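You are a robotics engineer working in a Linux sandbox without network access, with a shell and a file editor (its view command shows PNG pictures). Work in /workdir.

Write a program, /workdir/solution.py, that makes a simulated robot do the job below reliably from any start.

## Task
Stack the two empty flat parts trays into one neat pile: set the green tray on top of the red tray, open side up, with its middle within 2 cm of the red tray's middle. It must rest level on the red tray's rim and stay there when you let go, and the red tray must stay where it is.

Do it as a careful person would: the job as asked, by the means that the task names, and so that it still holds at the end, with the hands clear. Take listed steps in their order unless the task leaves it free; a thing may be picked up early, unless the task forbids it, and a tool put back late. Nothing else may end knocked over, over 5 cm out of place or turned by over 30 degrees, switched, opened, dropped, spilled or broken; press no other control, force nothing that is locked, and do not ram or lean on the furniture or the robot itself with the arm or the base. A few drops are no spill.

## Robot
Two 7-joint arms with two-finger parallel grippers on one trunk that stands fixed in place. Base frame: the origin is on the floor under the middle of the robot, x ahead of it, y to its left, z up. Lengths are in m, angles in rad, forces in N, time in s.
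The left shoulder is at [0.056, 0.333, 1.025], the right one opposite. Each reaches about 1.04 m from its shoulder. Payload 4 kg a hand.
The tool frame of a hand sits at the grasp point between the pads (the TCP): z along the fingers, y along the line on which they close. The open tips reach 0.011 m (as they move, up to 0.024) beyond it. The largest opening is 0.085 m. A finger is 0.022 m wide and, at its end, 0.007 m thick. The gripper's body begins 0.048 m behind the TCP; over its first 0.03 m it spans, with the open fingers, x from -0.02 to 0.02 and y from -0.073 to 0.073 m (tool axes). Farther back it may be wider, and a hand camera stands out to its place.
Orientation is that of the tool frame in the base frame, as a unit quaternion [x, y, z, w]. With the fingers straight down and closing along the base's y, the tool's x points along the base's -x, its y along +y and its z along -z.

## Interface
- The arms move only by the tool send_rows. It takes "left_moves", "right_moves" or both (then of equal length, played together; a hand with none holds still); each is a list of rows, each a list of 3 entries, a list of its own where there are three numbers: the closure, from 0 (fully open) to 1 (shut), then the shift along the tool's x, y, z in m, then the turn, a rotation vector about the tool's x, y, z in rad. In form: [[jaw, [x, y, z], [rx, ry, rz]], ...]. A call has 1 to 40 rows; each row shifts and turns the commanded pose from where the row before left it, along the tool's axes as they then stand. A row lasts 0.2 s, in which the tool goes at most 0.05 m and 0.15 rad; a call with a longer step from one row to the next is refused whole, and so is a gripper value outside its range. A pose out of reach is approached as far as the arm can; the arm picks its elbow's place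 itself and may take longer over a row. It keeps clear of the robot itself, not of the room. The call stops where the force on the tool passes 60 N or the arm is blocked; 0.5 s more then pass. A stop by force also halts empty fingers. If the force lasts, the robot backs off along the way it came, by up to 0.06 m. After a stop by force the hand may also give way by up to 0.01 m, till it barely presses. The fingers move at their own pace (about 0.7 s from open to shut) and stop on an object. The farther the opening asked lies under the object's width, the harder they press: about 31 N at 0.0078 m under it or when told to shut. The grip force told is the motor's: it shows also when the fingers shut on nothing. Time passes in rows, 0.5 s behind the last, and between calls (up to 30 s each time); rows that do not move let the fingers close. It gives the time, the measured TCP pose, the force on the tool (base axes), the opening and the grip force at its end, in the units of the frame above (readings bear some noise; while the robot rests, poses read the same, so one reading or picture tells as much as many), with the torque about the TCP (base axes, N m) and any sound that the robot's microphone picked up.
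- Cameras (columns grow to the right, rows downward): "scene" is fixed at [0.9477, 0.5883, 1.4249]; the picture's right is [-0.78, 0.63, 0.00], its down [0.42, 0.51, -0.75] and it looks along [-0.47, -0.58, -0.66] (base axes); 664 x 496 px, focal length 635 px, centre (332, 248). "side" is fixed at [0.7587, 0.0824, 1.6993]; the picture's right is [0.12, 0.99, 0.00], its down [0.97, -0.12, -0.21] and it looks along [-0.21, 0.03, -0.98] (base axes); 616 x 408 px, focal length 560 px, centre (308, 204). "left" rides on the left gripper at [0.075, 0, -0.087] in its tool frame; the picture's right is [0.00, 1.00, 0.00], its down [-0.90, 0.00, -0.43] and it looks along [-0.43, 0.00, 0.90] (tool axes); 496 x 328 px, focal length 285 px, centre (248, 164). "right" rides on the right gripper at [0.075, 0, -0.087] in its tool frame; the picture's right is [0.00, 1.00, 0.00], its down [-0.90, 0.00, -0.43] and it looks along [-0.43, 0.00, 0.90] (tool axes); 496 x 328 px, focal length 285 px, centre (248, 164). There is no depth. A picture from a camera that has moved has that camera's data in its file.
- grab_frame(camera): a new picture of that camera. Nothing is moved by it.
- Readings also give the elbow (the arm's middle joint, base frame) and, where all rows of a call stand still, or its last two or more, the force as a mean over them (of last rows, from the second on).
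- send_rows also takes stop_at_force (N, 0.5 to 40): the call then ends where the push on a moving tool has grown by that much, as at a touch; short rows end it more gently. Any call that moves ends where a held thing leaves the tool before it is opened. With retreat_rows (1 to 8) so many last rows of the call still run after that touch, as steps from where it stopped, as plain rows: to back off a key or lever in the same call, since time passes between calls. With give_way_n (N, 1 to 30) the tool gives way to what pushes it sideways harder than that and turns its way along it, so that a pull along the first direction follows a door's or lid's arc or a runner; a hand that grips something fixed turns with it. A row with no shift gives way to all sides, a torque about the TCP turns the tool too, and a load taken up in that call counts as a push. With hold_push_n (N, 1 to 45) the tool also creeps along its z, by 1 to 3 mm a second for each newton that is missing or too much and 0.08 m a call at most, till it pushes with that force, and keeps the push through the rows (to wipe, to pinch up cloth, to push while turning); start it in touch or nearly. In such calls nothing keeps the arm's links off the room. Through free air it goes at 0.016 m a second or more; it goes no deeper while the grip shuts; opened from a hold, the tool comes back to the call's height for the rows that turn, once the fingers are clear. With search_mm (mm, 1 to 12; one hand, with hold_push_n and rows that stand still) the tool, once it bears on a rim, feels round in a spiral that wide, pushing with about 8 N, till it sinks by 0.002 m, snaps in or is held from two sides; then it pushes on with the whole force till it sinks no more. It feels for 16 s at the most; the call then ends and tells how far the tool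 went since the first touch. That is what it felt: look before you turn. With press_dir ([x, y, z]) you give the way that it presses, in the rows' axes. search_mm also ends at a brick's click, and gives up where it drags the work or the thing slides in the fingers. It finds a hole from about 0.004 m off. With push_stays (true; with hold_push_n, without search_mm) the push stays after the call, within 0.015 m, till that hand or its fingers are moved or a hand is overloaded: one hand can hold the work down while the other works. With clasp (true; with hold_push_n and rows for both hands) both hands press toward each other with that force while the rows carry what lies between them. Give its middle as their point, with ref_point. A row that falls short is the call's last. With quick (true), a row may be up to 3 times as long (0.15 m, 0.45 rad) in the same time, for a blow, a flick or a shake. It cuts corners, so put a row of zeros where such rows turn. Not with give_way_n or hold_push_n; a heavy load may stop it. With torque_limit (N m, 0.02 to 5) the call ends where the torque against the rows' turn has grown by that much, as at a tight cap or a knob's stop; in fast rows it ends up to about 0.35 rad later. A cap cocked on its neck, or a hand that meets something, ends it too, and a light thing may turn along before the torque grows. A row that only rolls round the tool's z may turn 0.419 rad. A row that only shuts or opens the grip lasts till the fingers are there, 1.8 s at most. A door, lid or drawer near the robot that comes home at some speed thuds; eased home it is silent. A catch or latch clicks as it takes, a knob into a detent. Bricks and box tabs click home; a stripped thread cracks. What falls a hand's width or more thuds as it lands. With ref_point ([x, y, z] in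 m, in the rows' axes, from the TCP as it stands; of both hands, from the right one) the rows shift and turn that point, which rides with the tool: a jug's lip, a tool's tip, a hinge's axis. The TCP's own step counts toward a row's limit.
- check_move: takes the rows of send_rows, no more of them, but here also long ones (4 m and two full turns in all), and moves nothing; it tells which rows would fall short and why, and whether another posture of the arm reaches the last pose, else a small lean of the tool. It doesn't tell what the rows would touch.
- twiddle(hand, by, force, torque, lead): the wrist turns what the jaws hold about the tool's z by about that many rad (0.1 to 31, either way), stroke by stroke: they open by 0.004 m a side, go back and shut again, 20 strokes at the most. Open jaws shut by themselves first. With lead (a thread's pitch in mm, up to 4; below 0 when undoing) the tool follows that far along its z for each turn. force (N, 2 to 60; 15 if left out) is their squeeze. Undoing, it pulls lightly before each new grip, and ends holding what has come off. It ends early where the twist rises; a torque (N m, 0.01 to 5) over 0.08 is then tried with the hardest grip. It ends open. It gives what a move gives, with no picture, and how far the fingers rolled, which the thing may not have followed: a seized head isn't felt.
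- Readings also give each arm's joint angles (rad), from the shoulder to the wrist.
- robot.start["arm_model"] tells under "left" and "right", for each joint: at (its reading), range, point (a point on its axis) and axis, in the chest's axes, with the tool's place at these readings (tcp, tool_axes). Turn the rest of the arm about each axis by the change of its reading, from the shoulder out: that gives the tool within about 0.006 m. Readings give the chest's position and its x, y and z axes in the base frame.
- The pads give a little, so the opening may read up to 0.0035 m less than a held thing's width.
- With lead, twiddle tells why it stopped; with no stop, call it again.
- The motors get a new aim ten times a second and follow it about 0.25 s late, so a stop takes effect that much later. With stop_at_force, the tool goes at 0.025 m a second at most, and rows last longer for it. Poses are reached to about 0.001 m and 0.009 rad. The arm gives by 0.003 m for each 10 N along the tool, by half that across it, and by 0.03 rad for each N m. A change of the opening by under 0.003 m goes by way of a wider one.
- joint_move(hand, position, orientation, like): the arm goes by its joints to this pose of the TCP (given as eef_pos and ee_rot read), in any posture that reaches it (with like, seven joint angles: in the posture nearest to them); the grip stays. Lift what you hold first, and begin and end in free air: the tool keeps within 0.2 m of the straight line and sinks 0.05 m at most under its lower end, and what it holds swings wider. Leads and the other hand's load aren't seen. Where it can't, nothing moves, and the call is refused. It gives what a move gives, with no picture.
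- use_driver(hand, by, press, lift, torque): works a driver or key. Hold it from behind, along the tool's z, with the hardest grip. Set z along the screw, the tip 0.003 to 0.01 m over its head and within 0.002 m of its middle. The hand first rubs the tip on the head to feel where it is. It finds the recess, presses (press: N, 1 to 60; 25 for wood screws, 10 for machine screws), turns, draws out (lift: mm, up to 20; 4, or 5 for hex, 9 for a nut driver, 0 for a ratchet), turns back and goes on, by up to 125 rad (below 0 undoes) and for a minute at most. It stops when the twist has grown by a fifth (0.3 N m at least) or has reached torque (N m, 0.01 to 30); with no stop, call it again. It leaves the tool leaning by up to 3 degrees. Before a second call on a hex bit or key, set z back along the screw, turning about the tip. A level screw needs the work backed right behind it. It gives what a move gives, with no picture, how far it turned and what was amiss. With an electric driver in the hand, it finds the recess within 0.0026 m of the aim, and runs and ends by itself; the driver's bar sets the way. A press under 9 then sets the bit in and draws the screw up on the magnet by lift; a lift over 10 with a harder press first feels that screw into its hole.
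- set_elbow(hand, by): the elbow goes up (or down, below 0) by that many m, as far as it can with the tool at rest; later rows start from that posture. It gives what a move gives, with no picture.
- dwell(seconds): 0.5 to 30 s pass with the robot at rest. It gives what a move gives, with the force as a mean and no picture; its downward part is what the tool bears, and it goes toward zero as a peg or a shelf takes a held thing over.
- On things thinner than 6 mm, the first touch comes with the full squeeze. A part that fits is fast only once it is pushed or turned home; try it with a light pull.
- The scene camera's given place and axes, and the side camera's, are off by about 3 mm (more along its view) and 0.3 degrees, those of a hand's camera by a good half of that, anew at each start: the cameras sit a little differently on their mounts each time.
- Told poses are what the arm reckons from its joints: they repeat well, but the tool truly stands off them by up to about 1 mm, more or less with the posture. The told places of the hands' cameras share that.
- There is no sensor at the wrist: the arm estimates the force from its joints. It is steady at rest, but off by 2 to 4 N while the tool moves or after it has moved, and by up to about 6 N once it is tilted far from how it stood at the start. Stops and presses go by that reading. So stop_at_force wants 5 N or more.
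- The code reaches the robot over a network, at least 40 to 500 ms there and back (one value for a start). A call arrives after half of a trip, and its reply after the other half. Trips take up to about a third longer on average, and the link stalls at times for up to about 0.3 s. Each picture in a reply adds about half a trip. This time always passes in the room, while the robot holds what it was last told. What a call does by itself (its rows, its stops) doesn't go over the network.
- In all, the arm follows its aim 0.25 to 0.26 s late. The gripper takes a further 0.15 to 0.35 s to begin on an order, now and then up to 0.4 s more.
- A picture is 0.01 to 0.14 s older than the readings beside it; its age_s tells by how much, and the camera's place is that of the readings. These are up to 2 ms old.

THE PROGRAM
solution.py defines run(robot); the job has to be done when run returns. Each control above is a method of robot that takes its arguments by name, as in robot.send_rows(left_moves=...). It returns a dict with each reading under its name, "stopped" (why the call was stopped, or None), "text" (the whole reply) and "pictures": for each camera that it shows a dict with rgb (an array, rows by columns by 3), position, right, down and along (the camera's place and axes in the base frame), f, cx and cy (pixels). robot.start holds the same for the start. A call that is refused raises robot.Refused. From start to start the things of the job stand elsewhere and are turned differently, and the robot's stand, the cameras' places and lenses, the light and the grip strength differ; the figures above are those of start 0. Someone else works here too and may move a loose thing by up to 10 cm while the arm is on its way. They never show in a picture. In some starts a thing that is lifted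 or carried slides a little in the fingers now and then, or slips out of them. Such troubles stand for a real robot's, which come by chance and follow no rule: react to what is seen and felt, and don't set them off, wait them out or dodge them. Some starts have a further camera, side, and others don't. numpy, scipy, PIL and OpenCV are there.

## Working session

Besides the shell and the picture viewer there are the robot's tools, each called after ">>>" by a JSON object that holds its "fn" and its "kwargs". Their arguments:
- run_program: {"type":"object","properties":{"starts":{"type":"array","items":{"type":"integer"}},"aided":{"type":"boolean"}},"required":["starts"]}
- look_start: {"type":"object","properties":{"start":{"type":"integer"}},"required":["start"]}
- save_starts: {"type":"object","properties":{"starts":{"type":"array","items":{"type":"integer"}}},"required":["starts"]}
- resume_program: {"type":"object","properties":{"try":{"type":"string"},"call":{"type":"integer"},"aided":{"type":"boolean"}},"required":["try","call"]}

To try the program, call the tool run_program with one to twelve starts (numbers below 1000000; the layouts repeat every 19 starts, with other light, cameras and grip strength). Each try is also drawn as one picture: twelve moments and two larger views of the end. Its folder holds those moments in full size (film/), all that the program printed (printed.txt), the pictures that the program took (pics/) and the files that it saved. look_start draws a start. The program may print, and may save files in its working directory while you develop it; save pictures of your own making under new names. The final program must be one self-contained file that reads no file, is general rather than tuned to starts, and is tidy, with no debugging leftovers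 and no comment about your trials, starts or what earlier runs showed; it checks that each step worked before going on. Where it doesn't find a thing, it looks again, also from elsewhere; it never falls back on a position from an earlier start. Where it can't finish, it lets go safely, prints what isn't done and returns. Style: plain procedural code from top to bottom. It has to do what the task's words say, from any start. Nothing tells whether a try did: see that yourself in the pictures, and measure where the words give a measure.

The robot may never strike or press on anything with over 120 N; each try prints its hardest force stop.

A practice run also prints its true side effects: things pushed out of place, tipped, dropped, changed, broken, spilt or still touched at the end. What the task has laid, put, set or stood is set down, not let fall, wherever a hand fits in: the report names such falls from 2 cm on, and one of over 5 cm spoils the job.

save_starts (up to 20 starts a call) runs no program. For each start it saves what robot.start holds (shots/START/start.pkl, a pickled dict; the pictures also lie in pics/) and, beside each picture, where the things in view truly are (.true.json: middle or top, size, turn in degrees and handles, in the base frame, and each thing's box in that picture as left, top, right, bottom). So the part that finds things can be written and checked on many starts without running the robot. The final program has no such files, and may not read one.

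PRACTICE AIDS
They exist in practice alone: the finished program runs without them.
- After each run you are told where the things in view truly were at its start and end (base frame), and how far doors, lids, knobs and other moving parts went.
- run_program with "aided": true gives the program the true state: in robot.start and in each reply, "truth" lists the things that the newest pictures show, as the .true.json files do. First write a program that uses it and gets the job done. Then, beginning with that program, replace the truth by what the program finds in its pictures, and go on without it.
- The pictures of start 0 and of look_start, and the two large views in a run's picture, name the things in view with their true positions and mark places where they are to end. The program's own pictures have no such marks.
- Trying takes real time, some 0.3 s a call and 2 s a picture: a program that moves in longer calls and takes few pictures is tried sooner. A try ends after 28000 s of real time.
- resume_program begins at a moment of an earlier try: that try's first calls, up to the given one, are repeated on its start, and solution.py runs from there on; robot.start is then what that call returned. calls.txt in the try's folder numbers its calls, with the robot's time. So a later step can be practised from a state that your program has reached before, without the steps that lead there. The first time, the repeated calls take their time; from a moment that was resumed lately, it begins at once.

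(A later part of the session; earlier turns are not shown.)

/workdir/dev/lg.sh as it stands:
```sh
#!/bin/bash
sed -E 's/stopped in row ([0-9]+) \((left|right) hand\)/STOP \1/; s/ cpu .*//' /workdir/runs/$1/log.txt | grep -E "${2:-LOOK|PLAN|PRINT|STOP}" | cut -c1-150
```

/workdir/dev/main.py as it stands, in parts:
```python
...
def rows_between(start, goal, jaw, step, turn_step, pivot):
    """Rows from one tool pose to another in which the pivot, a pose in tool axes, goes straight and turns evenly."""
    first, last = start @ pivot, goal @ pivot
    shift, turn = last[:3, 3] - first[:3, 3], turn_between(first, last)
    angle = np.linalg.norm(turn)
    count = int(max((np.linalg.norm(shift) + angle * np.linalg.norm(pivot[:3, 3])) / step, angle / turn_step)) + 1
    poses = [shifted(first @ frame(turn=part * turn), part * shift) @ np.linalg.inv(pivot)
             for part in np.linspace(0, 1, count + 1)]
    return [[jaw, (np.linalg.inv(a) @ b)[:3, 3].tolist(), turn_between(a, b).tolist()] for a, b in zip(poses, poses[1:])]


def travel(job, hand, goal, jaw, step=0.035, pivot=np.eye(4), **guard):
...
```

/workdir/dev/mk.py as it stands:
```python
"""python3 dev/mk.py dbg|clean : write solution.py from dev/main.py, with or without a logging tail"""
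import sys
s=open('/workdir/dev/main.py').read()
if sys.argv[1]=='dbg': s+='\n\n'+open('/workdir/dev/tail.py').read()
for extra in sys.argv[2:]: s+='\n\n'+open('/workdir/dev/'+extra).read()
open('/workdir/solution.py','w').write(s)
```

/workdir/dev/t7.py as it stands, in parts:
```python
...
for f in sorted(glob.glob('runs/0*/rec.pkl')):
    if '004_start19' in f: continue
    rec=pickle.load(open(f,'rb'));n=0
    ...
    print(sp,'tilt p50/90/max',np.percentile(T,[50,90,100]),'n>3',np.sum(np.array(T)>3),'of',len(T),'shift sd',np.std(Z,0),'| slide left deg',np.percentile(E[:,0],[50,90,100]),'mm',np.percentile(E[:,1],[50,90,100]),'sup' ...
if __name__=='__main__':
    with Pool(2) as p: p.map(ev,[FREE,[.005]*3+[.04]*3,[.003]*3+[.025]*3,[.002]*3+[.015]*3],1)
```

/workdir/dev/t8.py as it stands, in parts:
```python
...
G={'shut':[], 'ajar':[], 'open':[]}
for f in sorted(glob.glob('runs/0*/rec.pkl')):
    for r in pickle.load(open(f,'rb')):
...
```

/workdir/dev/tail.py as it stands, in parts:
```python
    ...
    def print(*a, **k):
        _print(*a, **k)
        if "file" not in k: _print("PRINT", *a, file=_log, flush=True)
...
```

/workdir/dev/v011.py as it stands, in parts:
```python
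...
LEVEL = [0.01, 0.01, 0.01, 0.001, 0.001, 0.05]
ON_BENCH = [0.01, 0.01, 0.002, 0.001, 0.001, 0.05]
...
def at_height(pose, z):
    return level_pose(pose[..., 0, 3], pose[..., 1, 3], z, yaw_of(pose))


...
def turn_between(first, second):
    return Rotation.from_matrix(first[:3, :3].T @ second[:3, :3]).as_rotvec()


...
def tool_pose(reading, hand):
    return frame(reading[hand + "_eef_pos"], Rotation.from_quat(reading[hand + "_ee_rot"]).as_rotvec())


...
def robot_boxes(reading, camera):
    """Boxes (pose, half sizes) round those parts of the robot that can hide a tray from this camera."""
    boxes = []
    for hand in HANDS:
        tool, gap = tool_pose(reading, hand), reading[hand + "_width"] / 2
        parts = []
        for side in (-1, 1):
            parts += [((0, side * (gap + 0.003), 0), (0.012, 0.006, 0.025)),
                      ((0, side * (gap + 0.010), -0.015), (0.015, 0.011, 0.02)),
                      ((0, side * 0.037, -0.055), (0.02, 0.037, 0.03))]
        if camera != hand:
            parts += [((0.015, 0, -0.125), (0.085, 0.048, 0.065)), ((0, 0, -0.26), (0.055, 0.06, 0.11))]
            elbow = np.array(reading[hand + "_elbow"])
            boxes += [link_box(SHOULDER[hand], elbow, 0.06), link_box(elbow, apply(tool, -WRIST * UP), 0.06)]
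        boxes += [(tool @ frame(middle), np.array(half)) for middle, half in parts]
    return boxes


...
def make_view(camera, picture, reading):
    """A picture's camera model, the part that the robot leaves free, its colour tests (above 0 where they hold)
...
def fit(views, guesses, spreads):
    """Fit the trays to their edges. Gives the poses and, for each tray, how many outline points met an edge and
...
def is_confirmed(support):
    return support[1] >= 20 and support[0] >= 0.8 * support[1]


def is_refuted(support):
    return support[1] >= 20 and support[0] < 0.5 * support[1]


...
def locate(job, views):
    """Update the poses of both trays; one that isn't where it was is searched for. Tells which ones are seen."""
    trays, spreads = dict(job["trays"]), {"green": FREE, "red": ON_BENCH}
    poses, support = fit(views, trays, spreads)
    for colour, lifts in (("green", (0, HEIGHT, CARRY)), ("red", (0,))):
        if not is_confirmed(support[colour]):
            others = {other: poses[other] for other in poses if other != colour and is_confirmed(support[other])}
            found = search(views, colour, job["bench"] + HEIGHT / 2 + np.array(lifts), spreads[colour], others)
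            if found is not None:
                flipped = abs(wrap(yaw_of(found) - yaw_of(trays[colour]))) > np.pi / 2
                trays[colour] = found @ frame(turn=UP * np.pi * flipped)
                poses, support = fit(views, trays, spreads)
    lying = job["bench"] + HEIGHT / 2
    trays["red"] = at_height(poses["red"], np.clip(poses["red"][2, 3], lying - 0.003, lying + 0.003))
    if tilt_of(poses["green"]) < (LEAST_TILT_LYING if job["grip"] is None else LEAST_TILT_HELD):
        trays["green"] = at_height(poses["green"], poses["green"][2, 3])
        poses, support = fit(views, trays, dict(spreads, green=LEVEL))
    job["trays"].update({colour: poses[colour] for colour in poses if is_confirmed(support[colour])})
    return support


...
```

View /workdir/pics/m.png

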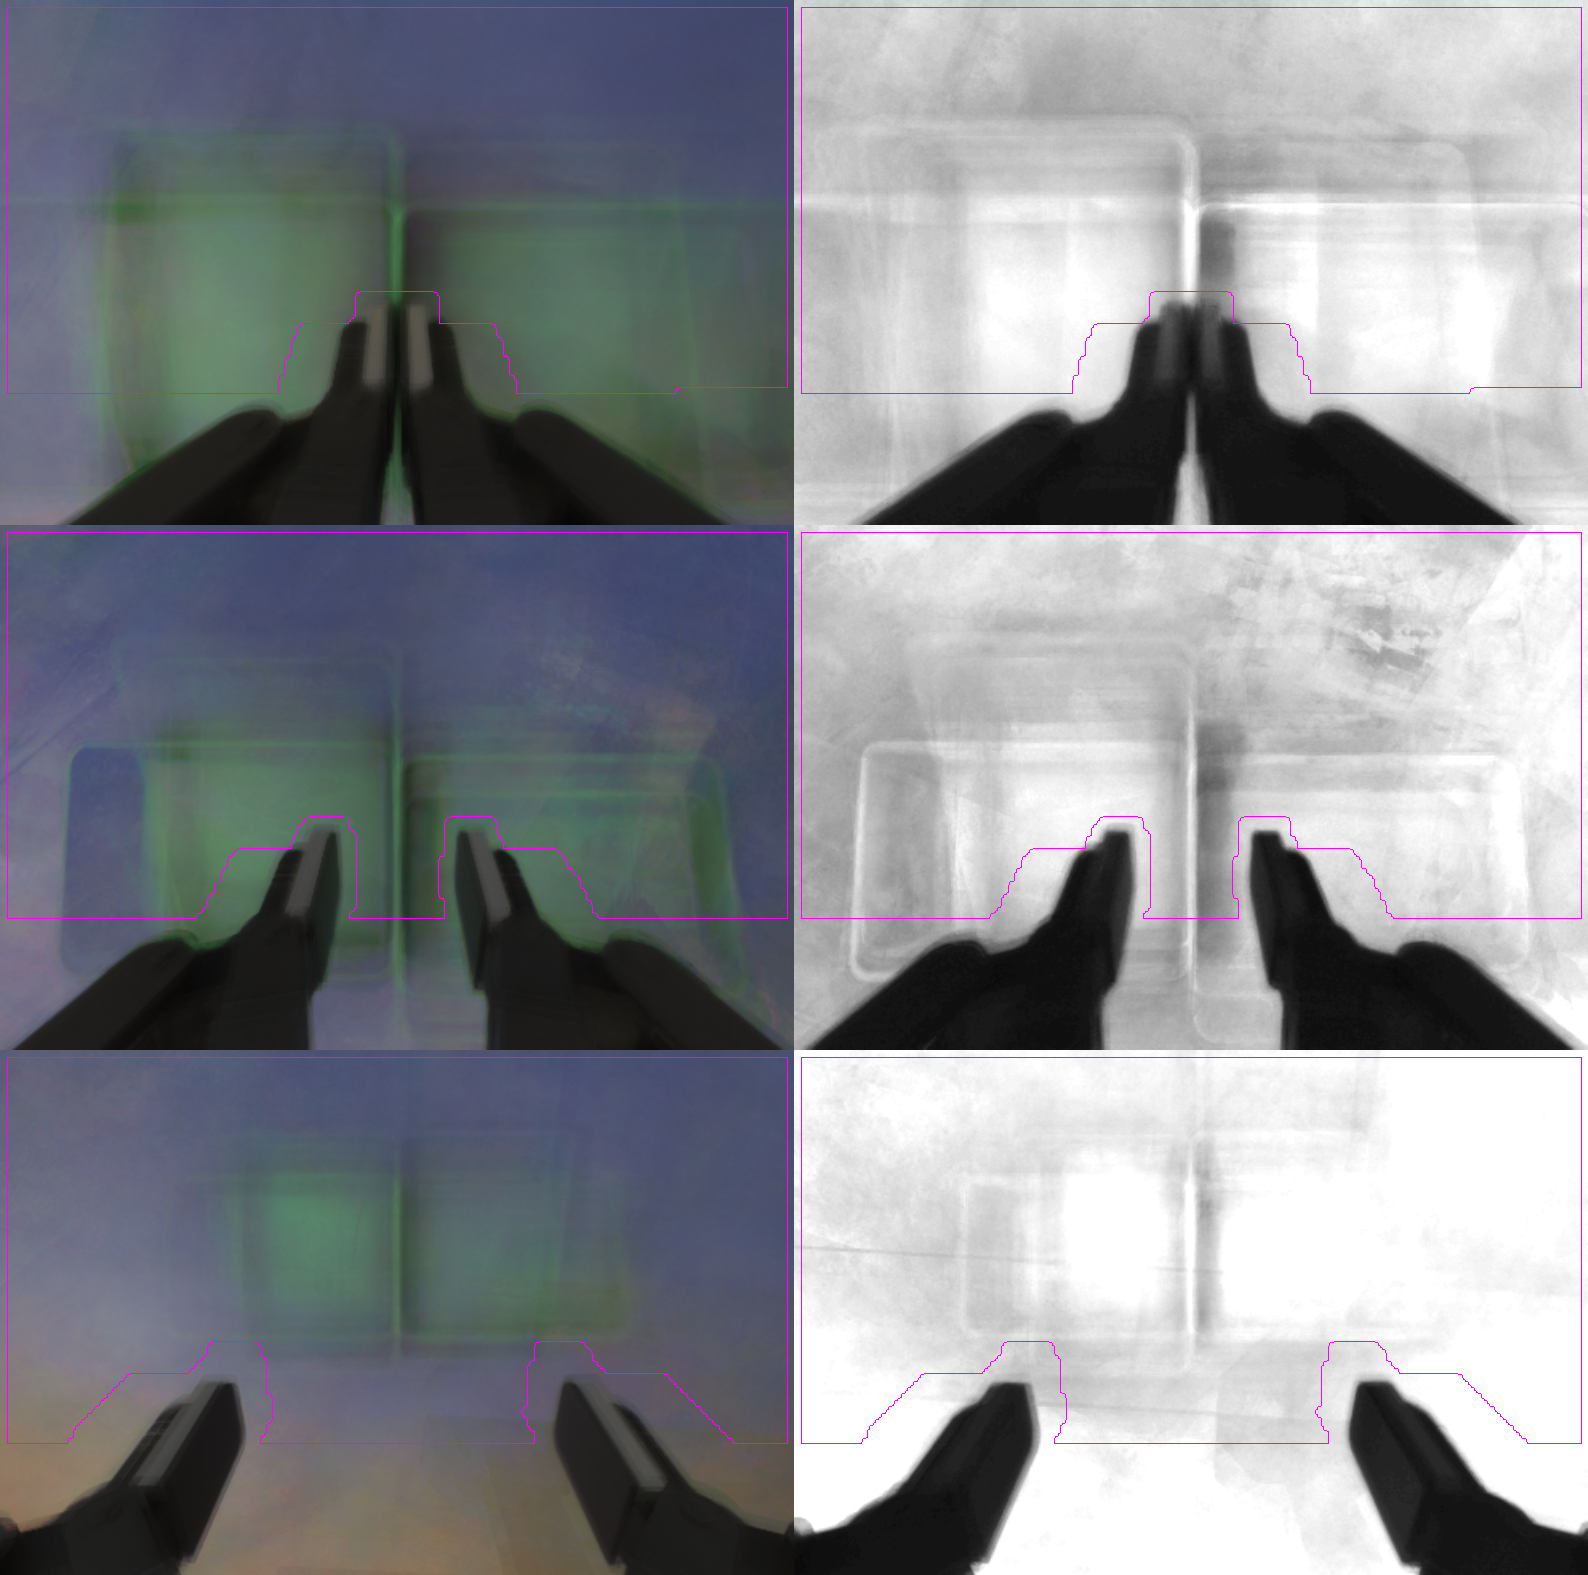

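```bash
cd /workdir && nproc && cat > dev/t9.py <<'E'
import sys,pickle,glob,types; sys.path.insert(0,'dev')
import numpy as np
from multiprocessing import Pool
np.set_printoptions(precision=1,suppress=True,linewidth=200)
SRC=open('dev/v011.py').read()
def variant(name):
    s=SRC
    if 'M' in name:
        s=s.replace("((0, side * 0.037, -0.055), (0.02, 0.037, 0.03))]","]")
        s=s.replace("        parts = []\n","        parts = [((0, 0, -0.055), (0.02, 0.043 + 0.7 * gap, 0.03))]\n")
    if 'Z' in name:
        s=s.replace('''        trays["green"] = at_height(poses["green"], poses["green"][2, 3])
        poses, support = fit(views, trays, dict(spreads, green=LEVEL))''','''        trays["green"] = at_height(poses["green"], trays["green"][2, 3])
        poses, support = fit(views, trays, dict(spreads, green=ON_BENCH))''')
    if 'Y' in name:
        s=s.replace('''        trays["green"] = at_height(poses["green"], poses["green"][2, 3])
        poses, support = fit(views, trays, dict(spreads, green=LEVEL))''','''        trays["green"] = at_height(poses["green"], trays["green"][2, 3])
        poses, support = fit(views, trays, dict(spreads, green=[.01,.01,.001,.001,.001,.05]))''')
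    m=types.ModuleType('m'); exec(s,m.__dict__); return m
S=[]
for f in sorted(glob.glob('runs/0*/rec.pkl')):
    if '004_start19' in f: continue
    rec=pickle.load(open(f,'rb')); cur=None
    for k,r in enumerate(rec):
        held='before' in r and r['pics'][0][0] in('left','right') and 0.001<r['now'][r['pics'][0][0]+'_width']<0.006
        if held:
            if cur is None: cur=[]; S.append((f[5:17],k,cur))
            cur.append(r)
        else: cur=None
def ev(a):
    name,i,side=a; M=variant(name); _,_,seq=S[i]; hand=seq[0]['pics'][0][0]
    g0=np.linalg.inv(seq[0]['before']['green'])@M.tool_pose(seq[0]['now'],hand); g=g0; out=[]
    for r in seq:
        tool=M.tool_pose(r['now'],hand)
        job={'trays':dict(r['before'],green=tool@np.linalg.inv(g)),'bench':r['bench'],'grip':g}
        views=[M.make_view(c,p,r['now']) for c,p in r['pics'] if side or c!='side']
        s=M.locate(job,views); G=job['trays']['green']; g=np.linalg.inv(G)@tool
        kin=tool@np.linalg.inv(g0); d=(G-kin)[:3,3]*1e3
        out.append([np.hypot(*d[:2]),d[2],np.degrees(np.linalg.norm(M.turn_between(G,kin))),M.is_confirmed(s['green']),1e3*np.hypot(*(job['trays']['red']-seq[-1]['after']['red'])[:2,3]),M.is_refuted(s['red']),i])
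    return out
if __name__=='__main__':
    print(len(S),'sequences',sum(len(s[2]) for s in S),'looks')
    with Pool(int(sys.argv[1])) as p:
        for name in sys.argv[2:]:
            for side in (1,0):
                E=np.array([o for r in p.map(ev,[(name,i,side) for i in range(len(S))],1) for o in r],float)
                q=lambda x:np.percentile(np.abs(x),[50,90,98,100])
                print(name,'side',side,'xy',q(E[:,0]),'z',q(E[:,1]),'deg',q(E[:,2]),'unconf',int((E[:,3]==0).sum()),'redref',int(E[:,5].sum()),'worst z',[S[int(i)][:2] for i in dict.fromkeys(E[np.argsort(-np.abs(E[:,1]))[:6],6])],flush=True)
E
OMP_NUM_THREADS=1 OPENBLAS_NUM_THREADS=1 timeout 570 python3 dev/t9.py $(nproc) A M
```

```text
2
45 sequences 143 looks
A side 1 xy [1.  2.2 2.5 4.5] z [ 1.1  9.4 14.4 14.9] deg [0.3 2.8 4.6 7.8] unconf 0 redref 0 worst z [('007_start114', 3), ('007_start129', 15)]
A side 0 xy [1.  2.3 2.5 4.5] z [ 1.1  8.1 14.4 14.9] deg [0.3 2.9 4.6 8. ] unconf 0 redref 0 worst z [('007_start114', 3), ('007_start129', 15)]
M side 1 xy [0.9 2.2 2.5 4.5] z [ 0.8  6.4 14.4 14.9] deg [0.3 0.7 4.3 7.9] unconf 0 redref 0 worst z [('007_start114', 3), ('007_start129', 15)]
M side 0 xy [1.  2.2 2.6 4.5] z [ 0.9  7.3 14.4 14.9] deg [0.3 1.1 4.4 8. ] unconf 0 redref 0 worst z [('007_start114', 3), ('007_start129', 15)]
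```

```bash
cd /workdir && cat > dev/t10.py <<'E'
import sys; sys.path.insert(0,'dev')
from t9 import *
if __name__=='__main__':
    with Pool(2) as p:
        R={n:p.map(ev,[(n,i,1) for i in range(len(S))],1) for n in sys.argv[1:]}
    for i,s in enumerate(S):
        if max(np.abs(np.array(R[n][i],float)[:,1:3]).max() for n in R)>3:
            print(s[:2],*['\n    %s z %s deg %s'%(n,np.array(R[n][i],float)[:,1],np.array(R[n][i],float)[:,2]) for n in R])
E
OMP_NUM_THREADS=1 OPENBLAS_NUM_THREADS=1 timeout 570 python3 dev/t10.py A M MZ MY; dev/lg.sh 007_start114
```

```text
('004_start23/', 3) 
    A z [ 1.6 -2.7 -5.6 -2.  -2.6 -1.  -0.2 -2.8 -0.5 -1.5] deg [0.4 0.5 0.2 0.3 0.3 0.2 0.3 0.2 0.2 0.2] 
    M z [ 1.5 -3.7 -4.3 -3.8 -4.  -4.2 -3.9 -4.  -4.4 -3.8] deg [0.4 0.5 0.2 0.3 0.3 0.2 0.3 0.3 0.2 0.2] 
    MZ z [ 0.3 -3.4 -4.2 -3.8 -3.9 -4.2 -3.9 -4.  -4.3 -3.8] deg [0.4 0.6 0.2 0.3 0.3 0.2 0.3 0.3 0.2 0.2] 
    MY z [ 0.2 -1.  -3.1 -3.6 -3.9 -4.1 -3.9 -4.  -4.2 -3.9] deg [0.4 0.5 0.2 0.3 0.3 0.2 0.3 0.3 0.2 0.2]
('007_start114', 3) 
    A z [ -7.5 -14.9 -14.8 -12.1] deg [0.2 0.3 0.3 0.4] 
    M z [ -7.5 -14.9 -14.8 -12.1] deg [0.2 0.3 0.3 0.4] 
    MZ z [ -7.1 -14.4 -14.7 -12.3] deg [0.2 0.3 0.3 0.4] 
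    MY z [-1.1 -3.6 -4.  -4.4] deg [0.1 0.3 0.3 0.4]
('007_start119', 12) 
    A z [-12.8] deg [7.8] 
    M z [-13.] deg [7.9] 
    MZ z [-13.] deg [7.9] 
    MY z [-13.] deg [7.9]
('007_start119', 16) 
    A z [-0.  -0.8 -4.4 -4.6] deg [0.2 0.3 0.2 0.2] 
    M z [-0.8 -1.3 -1.2 -0.7] deg [0.2 0.3 0.2 0.3] 
    MZ z [-0.8 -1.3 -1.2 -0.7] deg [0.2 0.3 0.2 0.3] 
    MY z [-0.6 -1.1 -1.1 -0.8] deg [0.2 0.3 0.2 0.3]
('007_start120', 3) 
    A z [2.2] deg [0.4] 
    M z [4.1] deg [0.4] 
    MZ z [0.6] deg [0.4] 
    MY z [0.2] deg [0.4]
('007_start123', 10) 
    A z [-0.7 -3.7 -8.4 -8.2] deg [0.3 0.4 0.8 0.7] 
    M z [-0.6 -3.7 -8.5 -8.2] deg [0.4 0.4 0.7 0.7] 
    MZ z [-0.6 -3.6 -8.3 -8.2] deg [0.4 0.5 0.7 0.7] 
    MY z [-0.5 -3.3 -7.7 -8.1] deg [0.4 0.5 0.8 0.7]
('007_start128', 9) 
    A z [ -4.7  -2.9  -9.4 -10.9] deg [4.3 4.4 4.5 4.3] 
    M z [-0.8 -1.6 -1.2  1.7] deg [0.1 0.4 0.6 4.3] 
    MZ z [-0.7 -1.6 -1.2  1.4] deg [0.1 0.4 0.6 4.3] 
    MY z [-0.6 -1.6 -1.2  0.8] deg [0.1 0.3 0.6 4.3]
('007_start129', 15) 
    A z [ -0.5 -14.8 -12.6 -14.4 -13.6 -13.7] deg [0.  0.7 3.5 3.5 3.5 3.4] 
    M z [ -0.6 -14.8 -12.6 -14.3 -13.6 -13.7] deg [0.  0.7 3.5 3.5 3.5 3.4] 
    MZ z [ -0.5 -13.5 -12.8 -14.2 -13.8 -13.7] deg [0.  0.6 3.5 3.5 3.5 3.4] 
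    MY z [-0.3 -2.9 -3.5 -5.8 -6.5 -7.2] deg [0.  0.3 3.5 3.5 3.5 3.4]
('007_start132', 3) 
    A z [-0.2  0.5 -3.1 -5.4] deg [0.3 0.4 0.3 0.3] 
    M z [-0.6 -0.6 -0.8 -0.6] deg [0.3 0.4 0.3 0.3] 
    MZ z [-0.5 -0.6 -0.8 -0.6] deg [0.3 0.4 0.3 0.3] 
    MY z [-0.4 -0.6 -0.8 -0.7] deg [0.3 0.4 0.3 0.3]
('009_start136', 6) 
    A z [-3.1 -1.6 -0.3 -2.7] deg [0.5 0.4 0.5 0.4] 
    M z [-1.8 -0.5  0.9 -0.1] deg [0.5 0.4 0.5 0.4] 
    MZ z [-1.7 -0.6  0.7 -0.1] deg [0.4 0.4 0.4 0.4] 
    MY z [-1.2 -0.7  0.4 -0. ] deg [0.4 0.4 0.4 0.4]
('009_start143', 6) 
    A z [1.  0.4 2.5 1.1 3.2 2.9] deg [0.2 0.5 4.  4.1 3.7 3.7] 
    M z [-1.  -1.6 -3.  -3.1 -2.9 -2.4] deg [0.2 0.5 4.4 4.1 3.7 3.7] 
    MZ z [-0.9 -1.5 -2.7 -3.1 -2.9 -2.4] deg [0.2 0.5 4.6 4.1 3.7 3.7] 
    MY z [-0.7 -1.3 -2.9 -3.1 -2.9 -2.5] deg [0.2 0.5 4.5 4.1 3.7 3.7]
('009_start144', 7) 
    A z [  0.9  -7.3 -10.1 -10.5] deg [0.1 0.3 4.9 4.8] 
    M z [-0.4 -4.9 -5.1 -2.2] deg [0.1 0.3 0.2 4.8] 
    MZ z [-0.4 -4.5 -5.1 -2.5] deg [0.1 0.3 0.2 4.8] 
    MY z [-0.3 -1.9 -2.7 -2.3] deg [0.1 0.3 0.2 4.8]
('010_start156', 7) 
    A z [1.1 1.8 4.6 4. ] deg [0.  0.3 0.4 0.4] 
    M z [1.1 1.8 4.6 4. ] deg [0.  0.3 0.4 0.4] 
    MZ z [0.4 1.1 1.4 1.5] deg [0.  0.3 0.4 0.3] 
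    MY z [0.2 0.5 0.5 0.6] deg [0.  0.3 0.4 0.3]
('010_start162', 3) 
    A z [-3.1] deg [0.2] 
    M z [-0.6] deg [0.2] 
    MZ z [-0.5] deg [0.2] 
    MY z [-0.4] deg [0.2]
('010_start165', 7) 
    A z [-0.2  1.1 -2.4 -3.3] deg [0.3 0.5 0.6 0.5] 
    M z [-0.5 -0.5 -0.8  0. ] deg [0.2 0.5 0.5 0.5] 
    MZ z [-0.4 -0.5 -0.7 -0. ] deg [0.2 0.5 0.5 0.5] 
    MY z [-0.3 -0.5 -0.7 -0.1] deg [0.2 0.5 0.5 0.5]
('010_start168', 7) 
    A z [-0.4 -0.9 -3.9 -3.8] deg [0.2 0.3 0.2 0.2] 
    M z [-0.4 -0.9 -3.9 -3.8] deg [0.2 0.3 0.2 0.2] 
    MZ z [-0.4 -0.8 -3.7 -3.8] deg [0.2 0.3 0.2 0.2] 
    MY z [-0.3 -0.8 -3.2 -3.7] deg [0.2 0.3 0.2 0.2]
('010_start170', 3) 
    A z [6.3] deg [0.] 
    M z [-0.4] deg [4.2] 
    MZ z [-0.4] deg [4.2] 
    MY z [-0.4] deg [4.2]
('012_start209', 3) 
    A z [ -0.9  -6.7 -13.  -11.4] deg [0.2 0.4 0.5 0.8] 
    M z [ -0.9  -6.7 -12.9 -11.4] deg [0.2 0.4 0.6 0.8] 
    MZ z [ -0.9  -6.3 -12.4 -11.5] deg [0.2 0.4 0.5 0.8] 
    MY z [-0.8 -1.8 -2.  -2.1] deg [0.1 0.4 0.5 0.8]
('012_start212', 3) 
    A z [ 1.9 -0.5 -8.8 -9.3] deg [0.7 0.6 0.5 0.3] 
    M z [-2.5 -1.  -0.1 -0.7] deg [0.8 0.7 0.5 0.3] 
    MZ z [-2.1 -1.1 -0.1 -0.6] deg [0.7 0.7 0.5 0.3] 
    MY z [-1.1 -1.  -0.3 -0.6] deg [0.7 0.7 0.6 0.3]
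1.2 LOOK0 work/survey G [0.7307 -0.0157 0.8064 yaw 114.9 tilt 0.0] [204. 204.] R [0.7210 0.2963 0.8050 yaw 3.7 tilt 0.0] [164. 164.]
PLAN left wall 1 dir 0 lean 15 final True skew 0.0 [0.7210 0.2963 0.8270 yaw -176.3 tilt 0.0]
20.6 LOOK1 approach/see_green G [0.7297 -0.0151 0.8081 yaw 115.2 tilt 0.0] [204. 204.] R [0.7192 0.2964 0.8060 yaw 3.7 tilt 0.0] [204. 204.]
20.6 LOOK1 approach/see_green G [0.7297 -0.0151 0.8085 yaw 115.2 tilt 0.0] [205. 205.] R [0.7197 0.2962 0.8079 yaw 3.7 tilt 0.0] [204. 204.]
PLAN left wall 1 dir 0 lean 15 final True skew 0.0 [0.7197 0.2962 0.8299 yaw -176.3 tilt 0.0]
26.3 LOOK2 pick_up/see_green G [0.7293 -0.0146 0.8085 yaw 115.2 tilt 0.0] [164. 164.] R [0.7194 0.2970 0.8080 yaw 3.7 tilt 0.0] [204. 204.]
35.5 LOOK3 work/see_held G [0.7278 -0.0155 0.8425 yaw 115.3 tilt 0.0] [140. 140.] R [0.7199 0.2967 0.8078 yaw 3.7 tilt 0.0] [204. 204.]
44.9 LOOK4 put_on_red/see_held G [0.7110 0.3408 0.8437 yaw -176.6 tilt 0.0] [162. 163.] R [0.7220 0.2955 0.8077 yaw 3.8 tilt 0.0] [110. 110.]
49.8 LOOK5 put_on_red/see_held G [0.7228 0.2957 0.8400 yaw -176.1 tilt 0.0] [161. 164.] R [0.7212 0.2964 0.8081 yaw 3.7 tilt 0.0] [23. 23.]
55.4  work/put_on_red/lower_to_touch l err [ 1.  -0.2  8.9] 0.002 w 0.0029 16.8 F [0.7, 1.7, -0.3] q6 0.80 STOP 8: the force on the tool changed by as
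56.8 LOOK6 put_on_red/see_held G [0.7211 0.2955 0.8304 yaw -175.8 tilt 0.0] [161. 161.] R [0.7203 0.2964 0.8081 yaw 3.7 tilt 0.0] [21. 21.]
64.9 LOOK7 work/see_green G [0.7217 0.2951 0.8314 yaw -175.9 tilt 0.0] [263. 263.] R [0.7206 0.2964 0.8081 yaw 3.8 tilt 0.0] [21. 21.]
PRINT Done: the green tray rests level on the red tray's rim.
```

```bash
cd /workdir && python3 - <<'E'
s=open('dev/main.py').read()
a='''        parts = []
        for side in (-1, 1):
            parts += [((0, side * (gap + 0.003), 0), (0.012, 0.006, 0.025)),
                      ((0, side * (gap + 0.010), -0.015), (0.015, 0.011, 0.02)),
                      ((0, side * 0.037, -0.055), (0.02, 0.037, 0.03))]
'''
b='''        parts = [((0, 0, -0.055), (0.02, 0.043 + 0.7 * gap, 0.03))]
        for side in (-1, 1):
            parts += [((0, side * (gap + 0.003), 0), (0.012, 0.006, 0.025)),
                      ((0, side * (gap + 0.010), -0.015), (0.015, 0.011, 0.02))]
'''
assert a in s; s=s.replace(a,b)
a='''    return [[jaw, (np.linalg.inv(a) @ b)[:3, 3].tolist(), turn_between(a, b).tolist()] for a, b in zip(poses, poses[1:])]
'''
b='''    return [[jaw, (np.linalg.inv(a) @ b)[:3, 3].tolist(), turn_between(a, b).tolist()]
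            for a, b in zip(poses, poses[1:])]
'''
assert a in s; s=s.replace(a,b)
open('dev/main.py','w').write(s)
E
python3 dev/mk.py clean; python3 dev/t8.py; awk 'length>120' solution.py
```

```text
shut 151 [(285, (328, 496, 3))]
ajar 60 [(285, (328, 496, 3))]
open 155 [(285, (328, 496, 3))]
```

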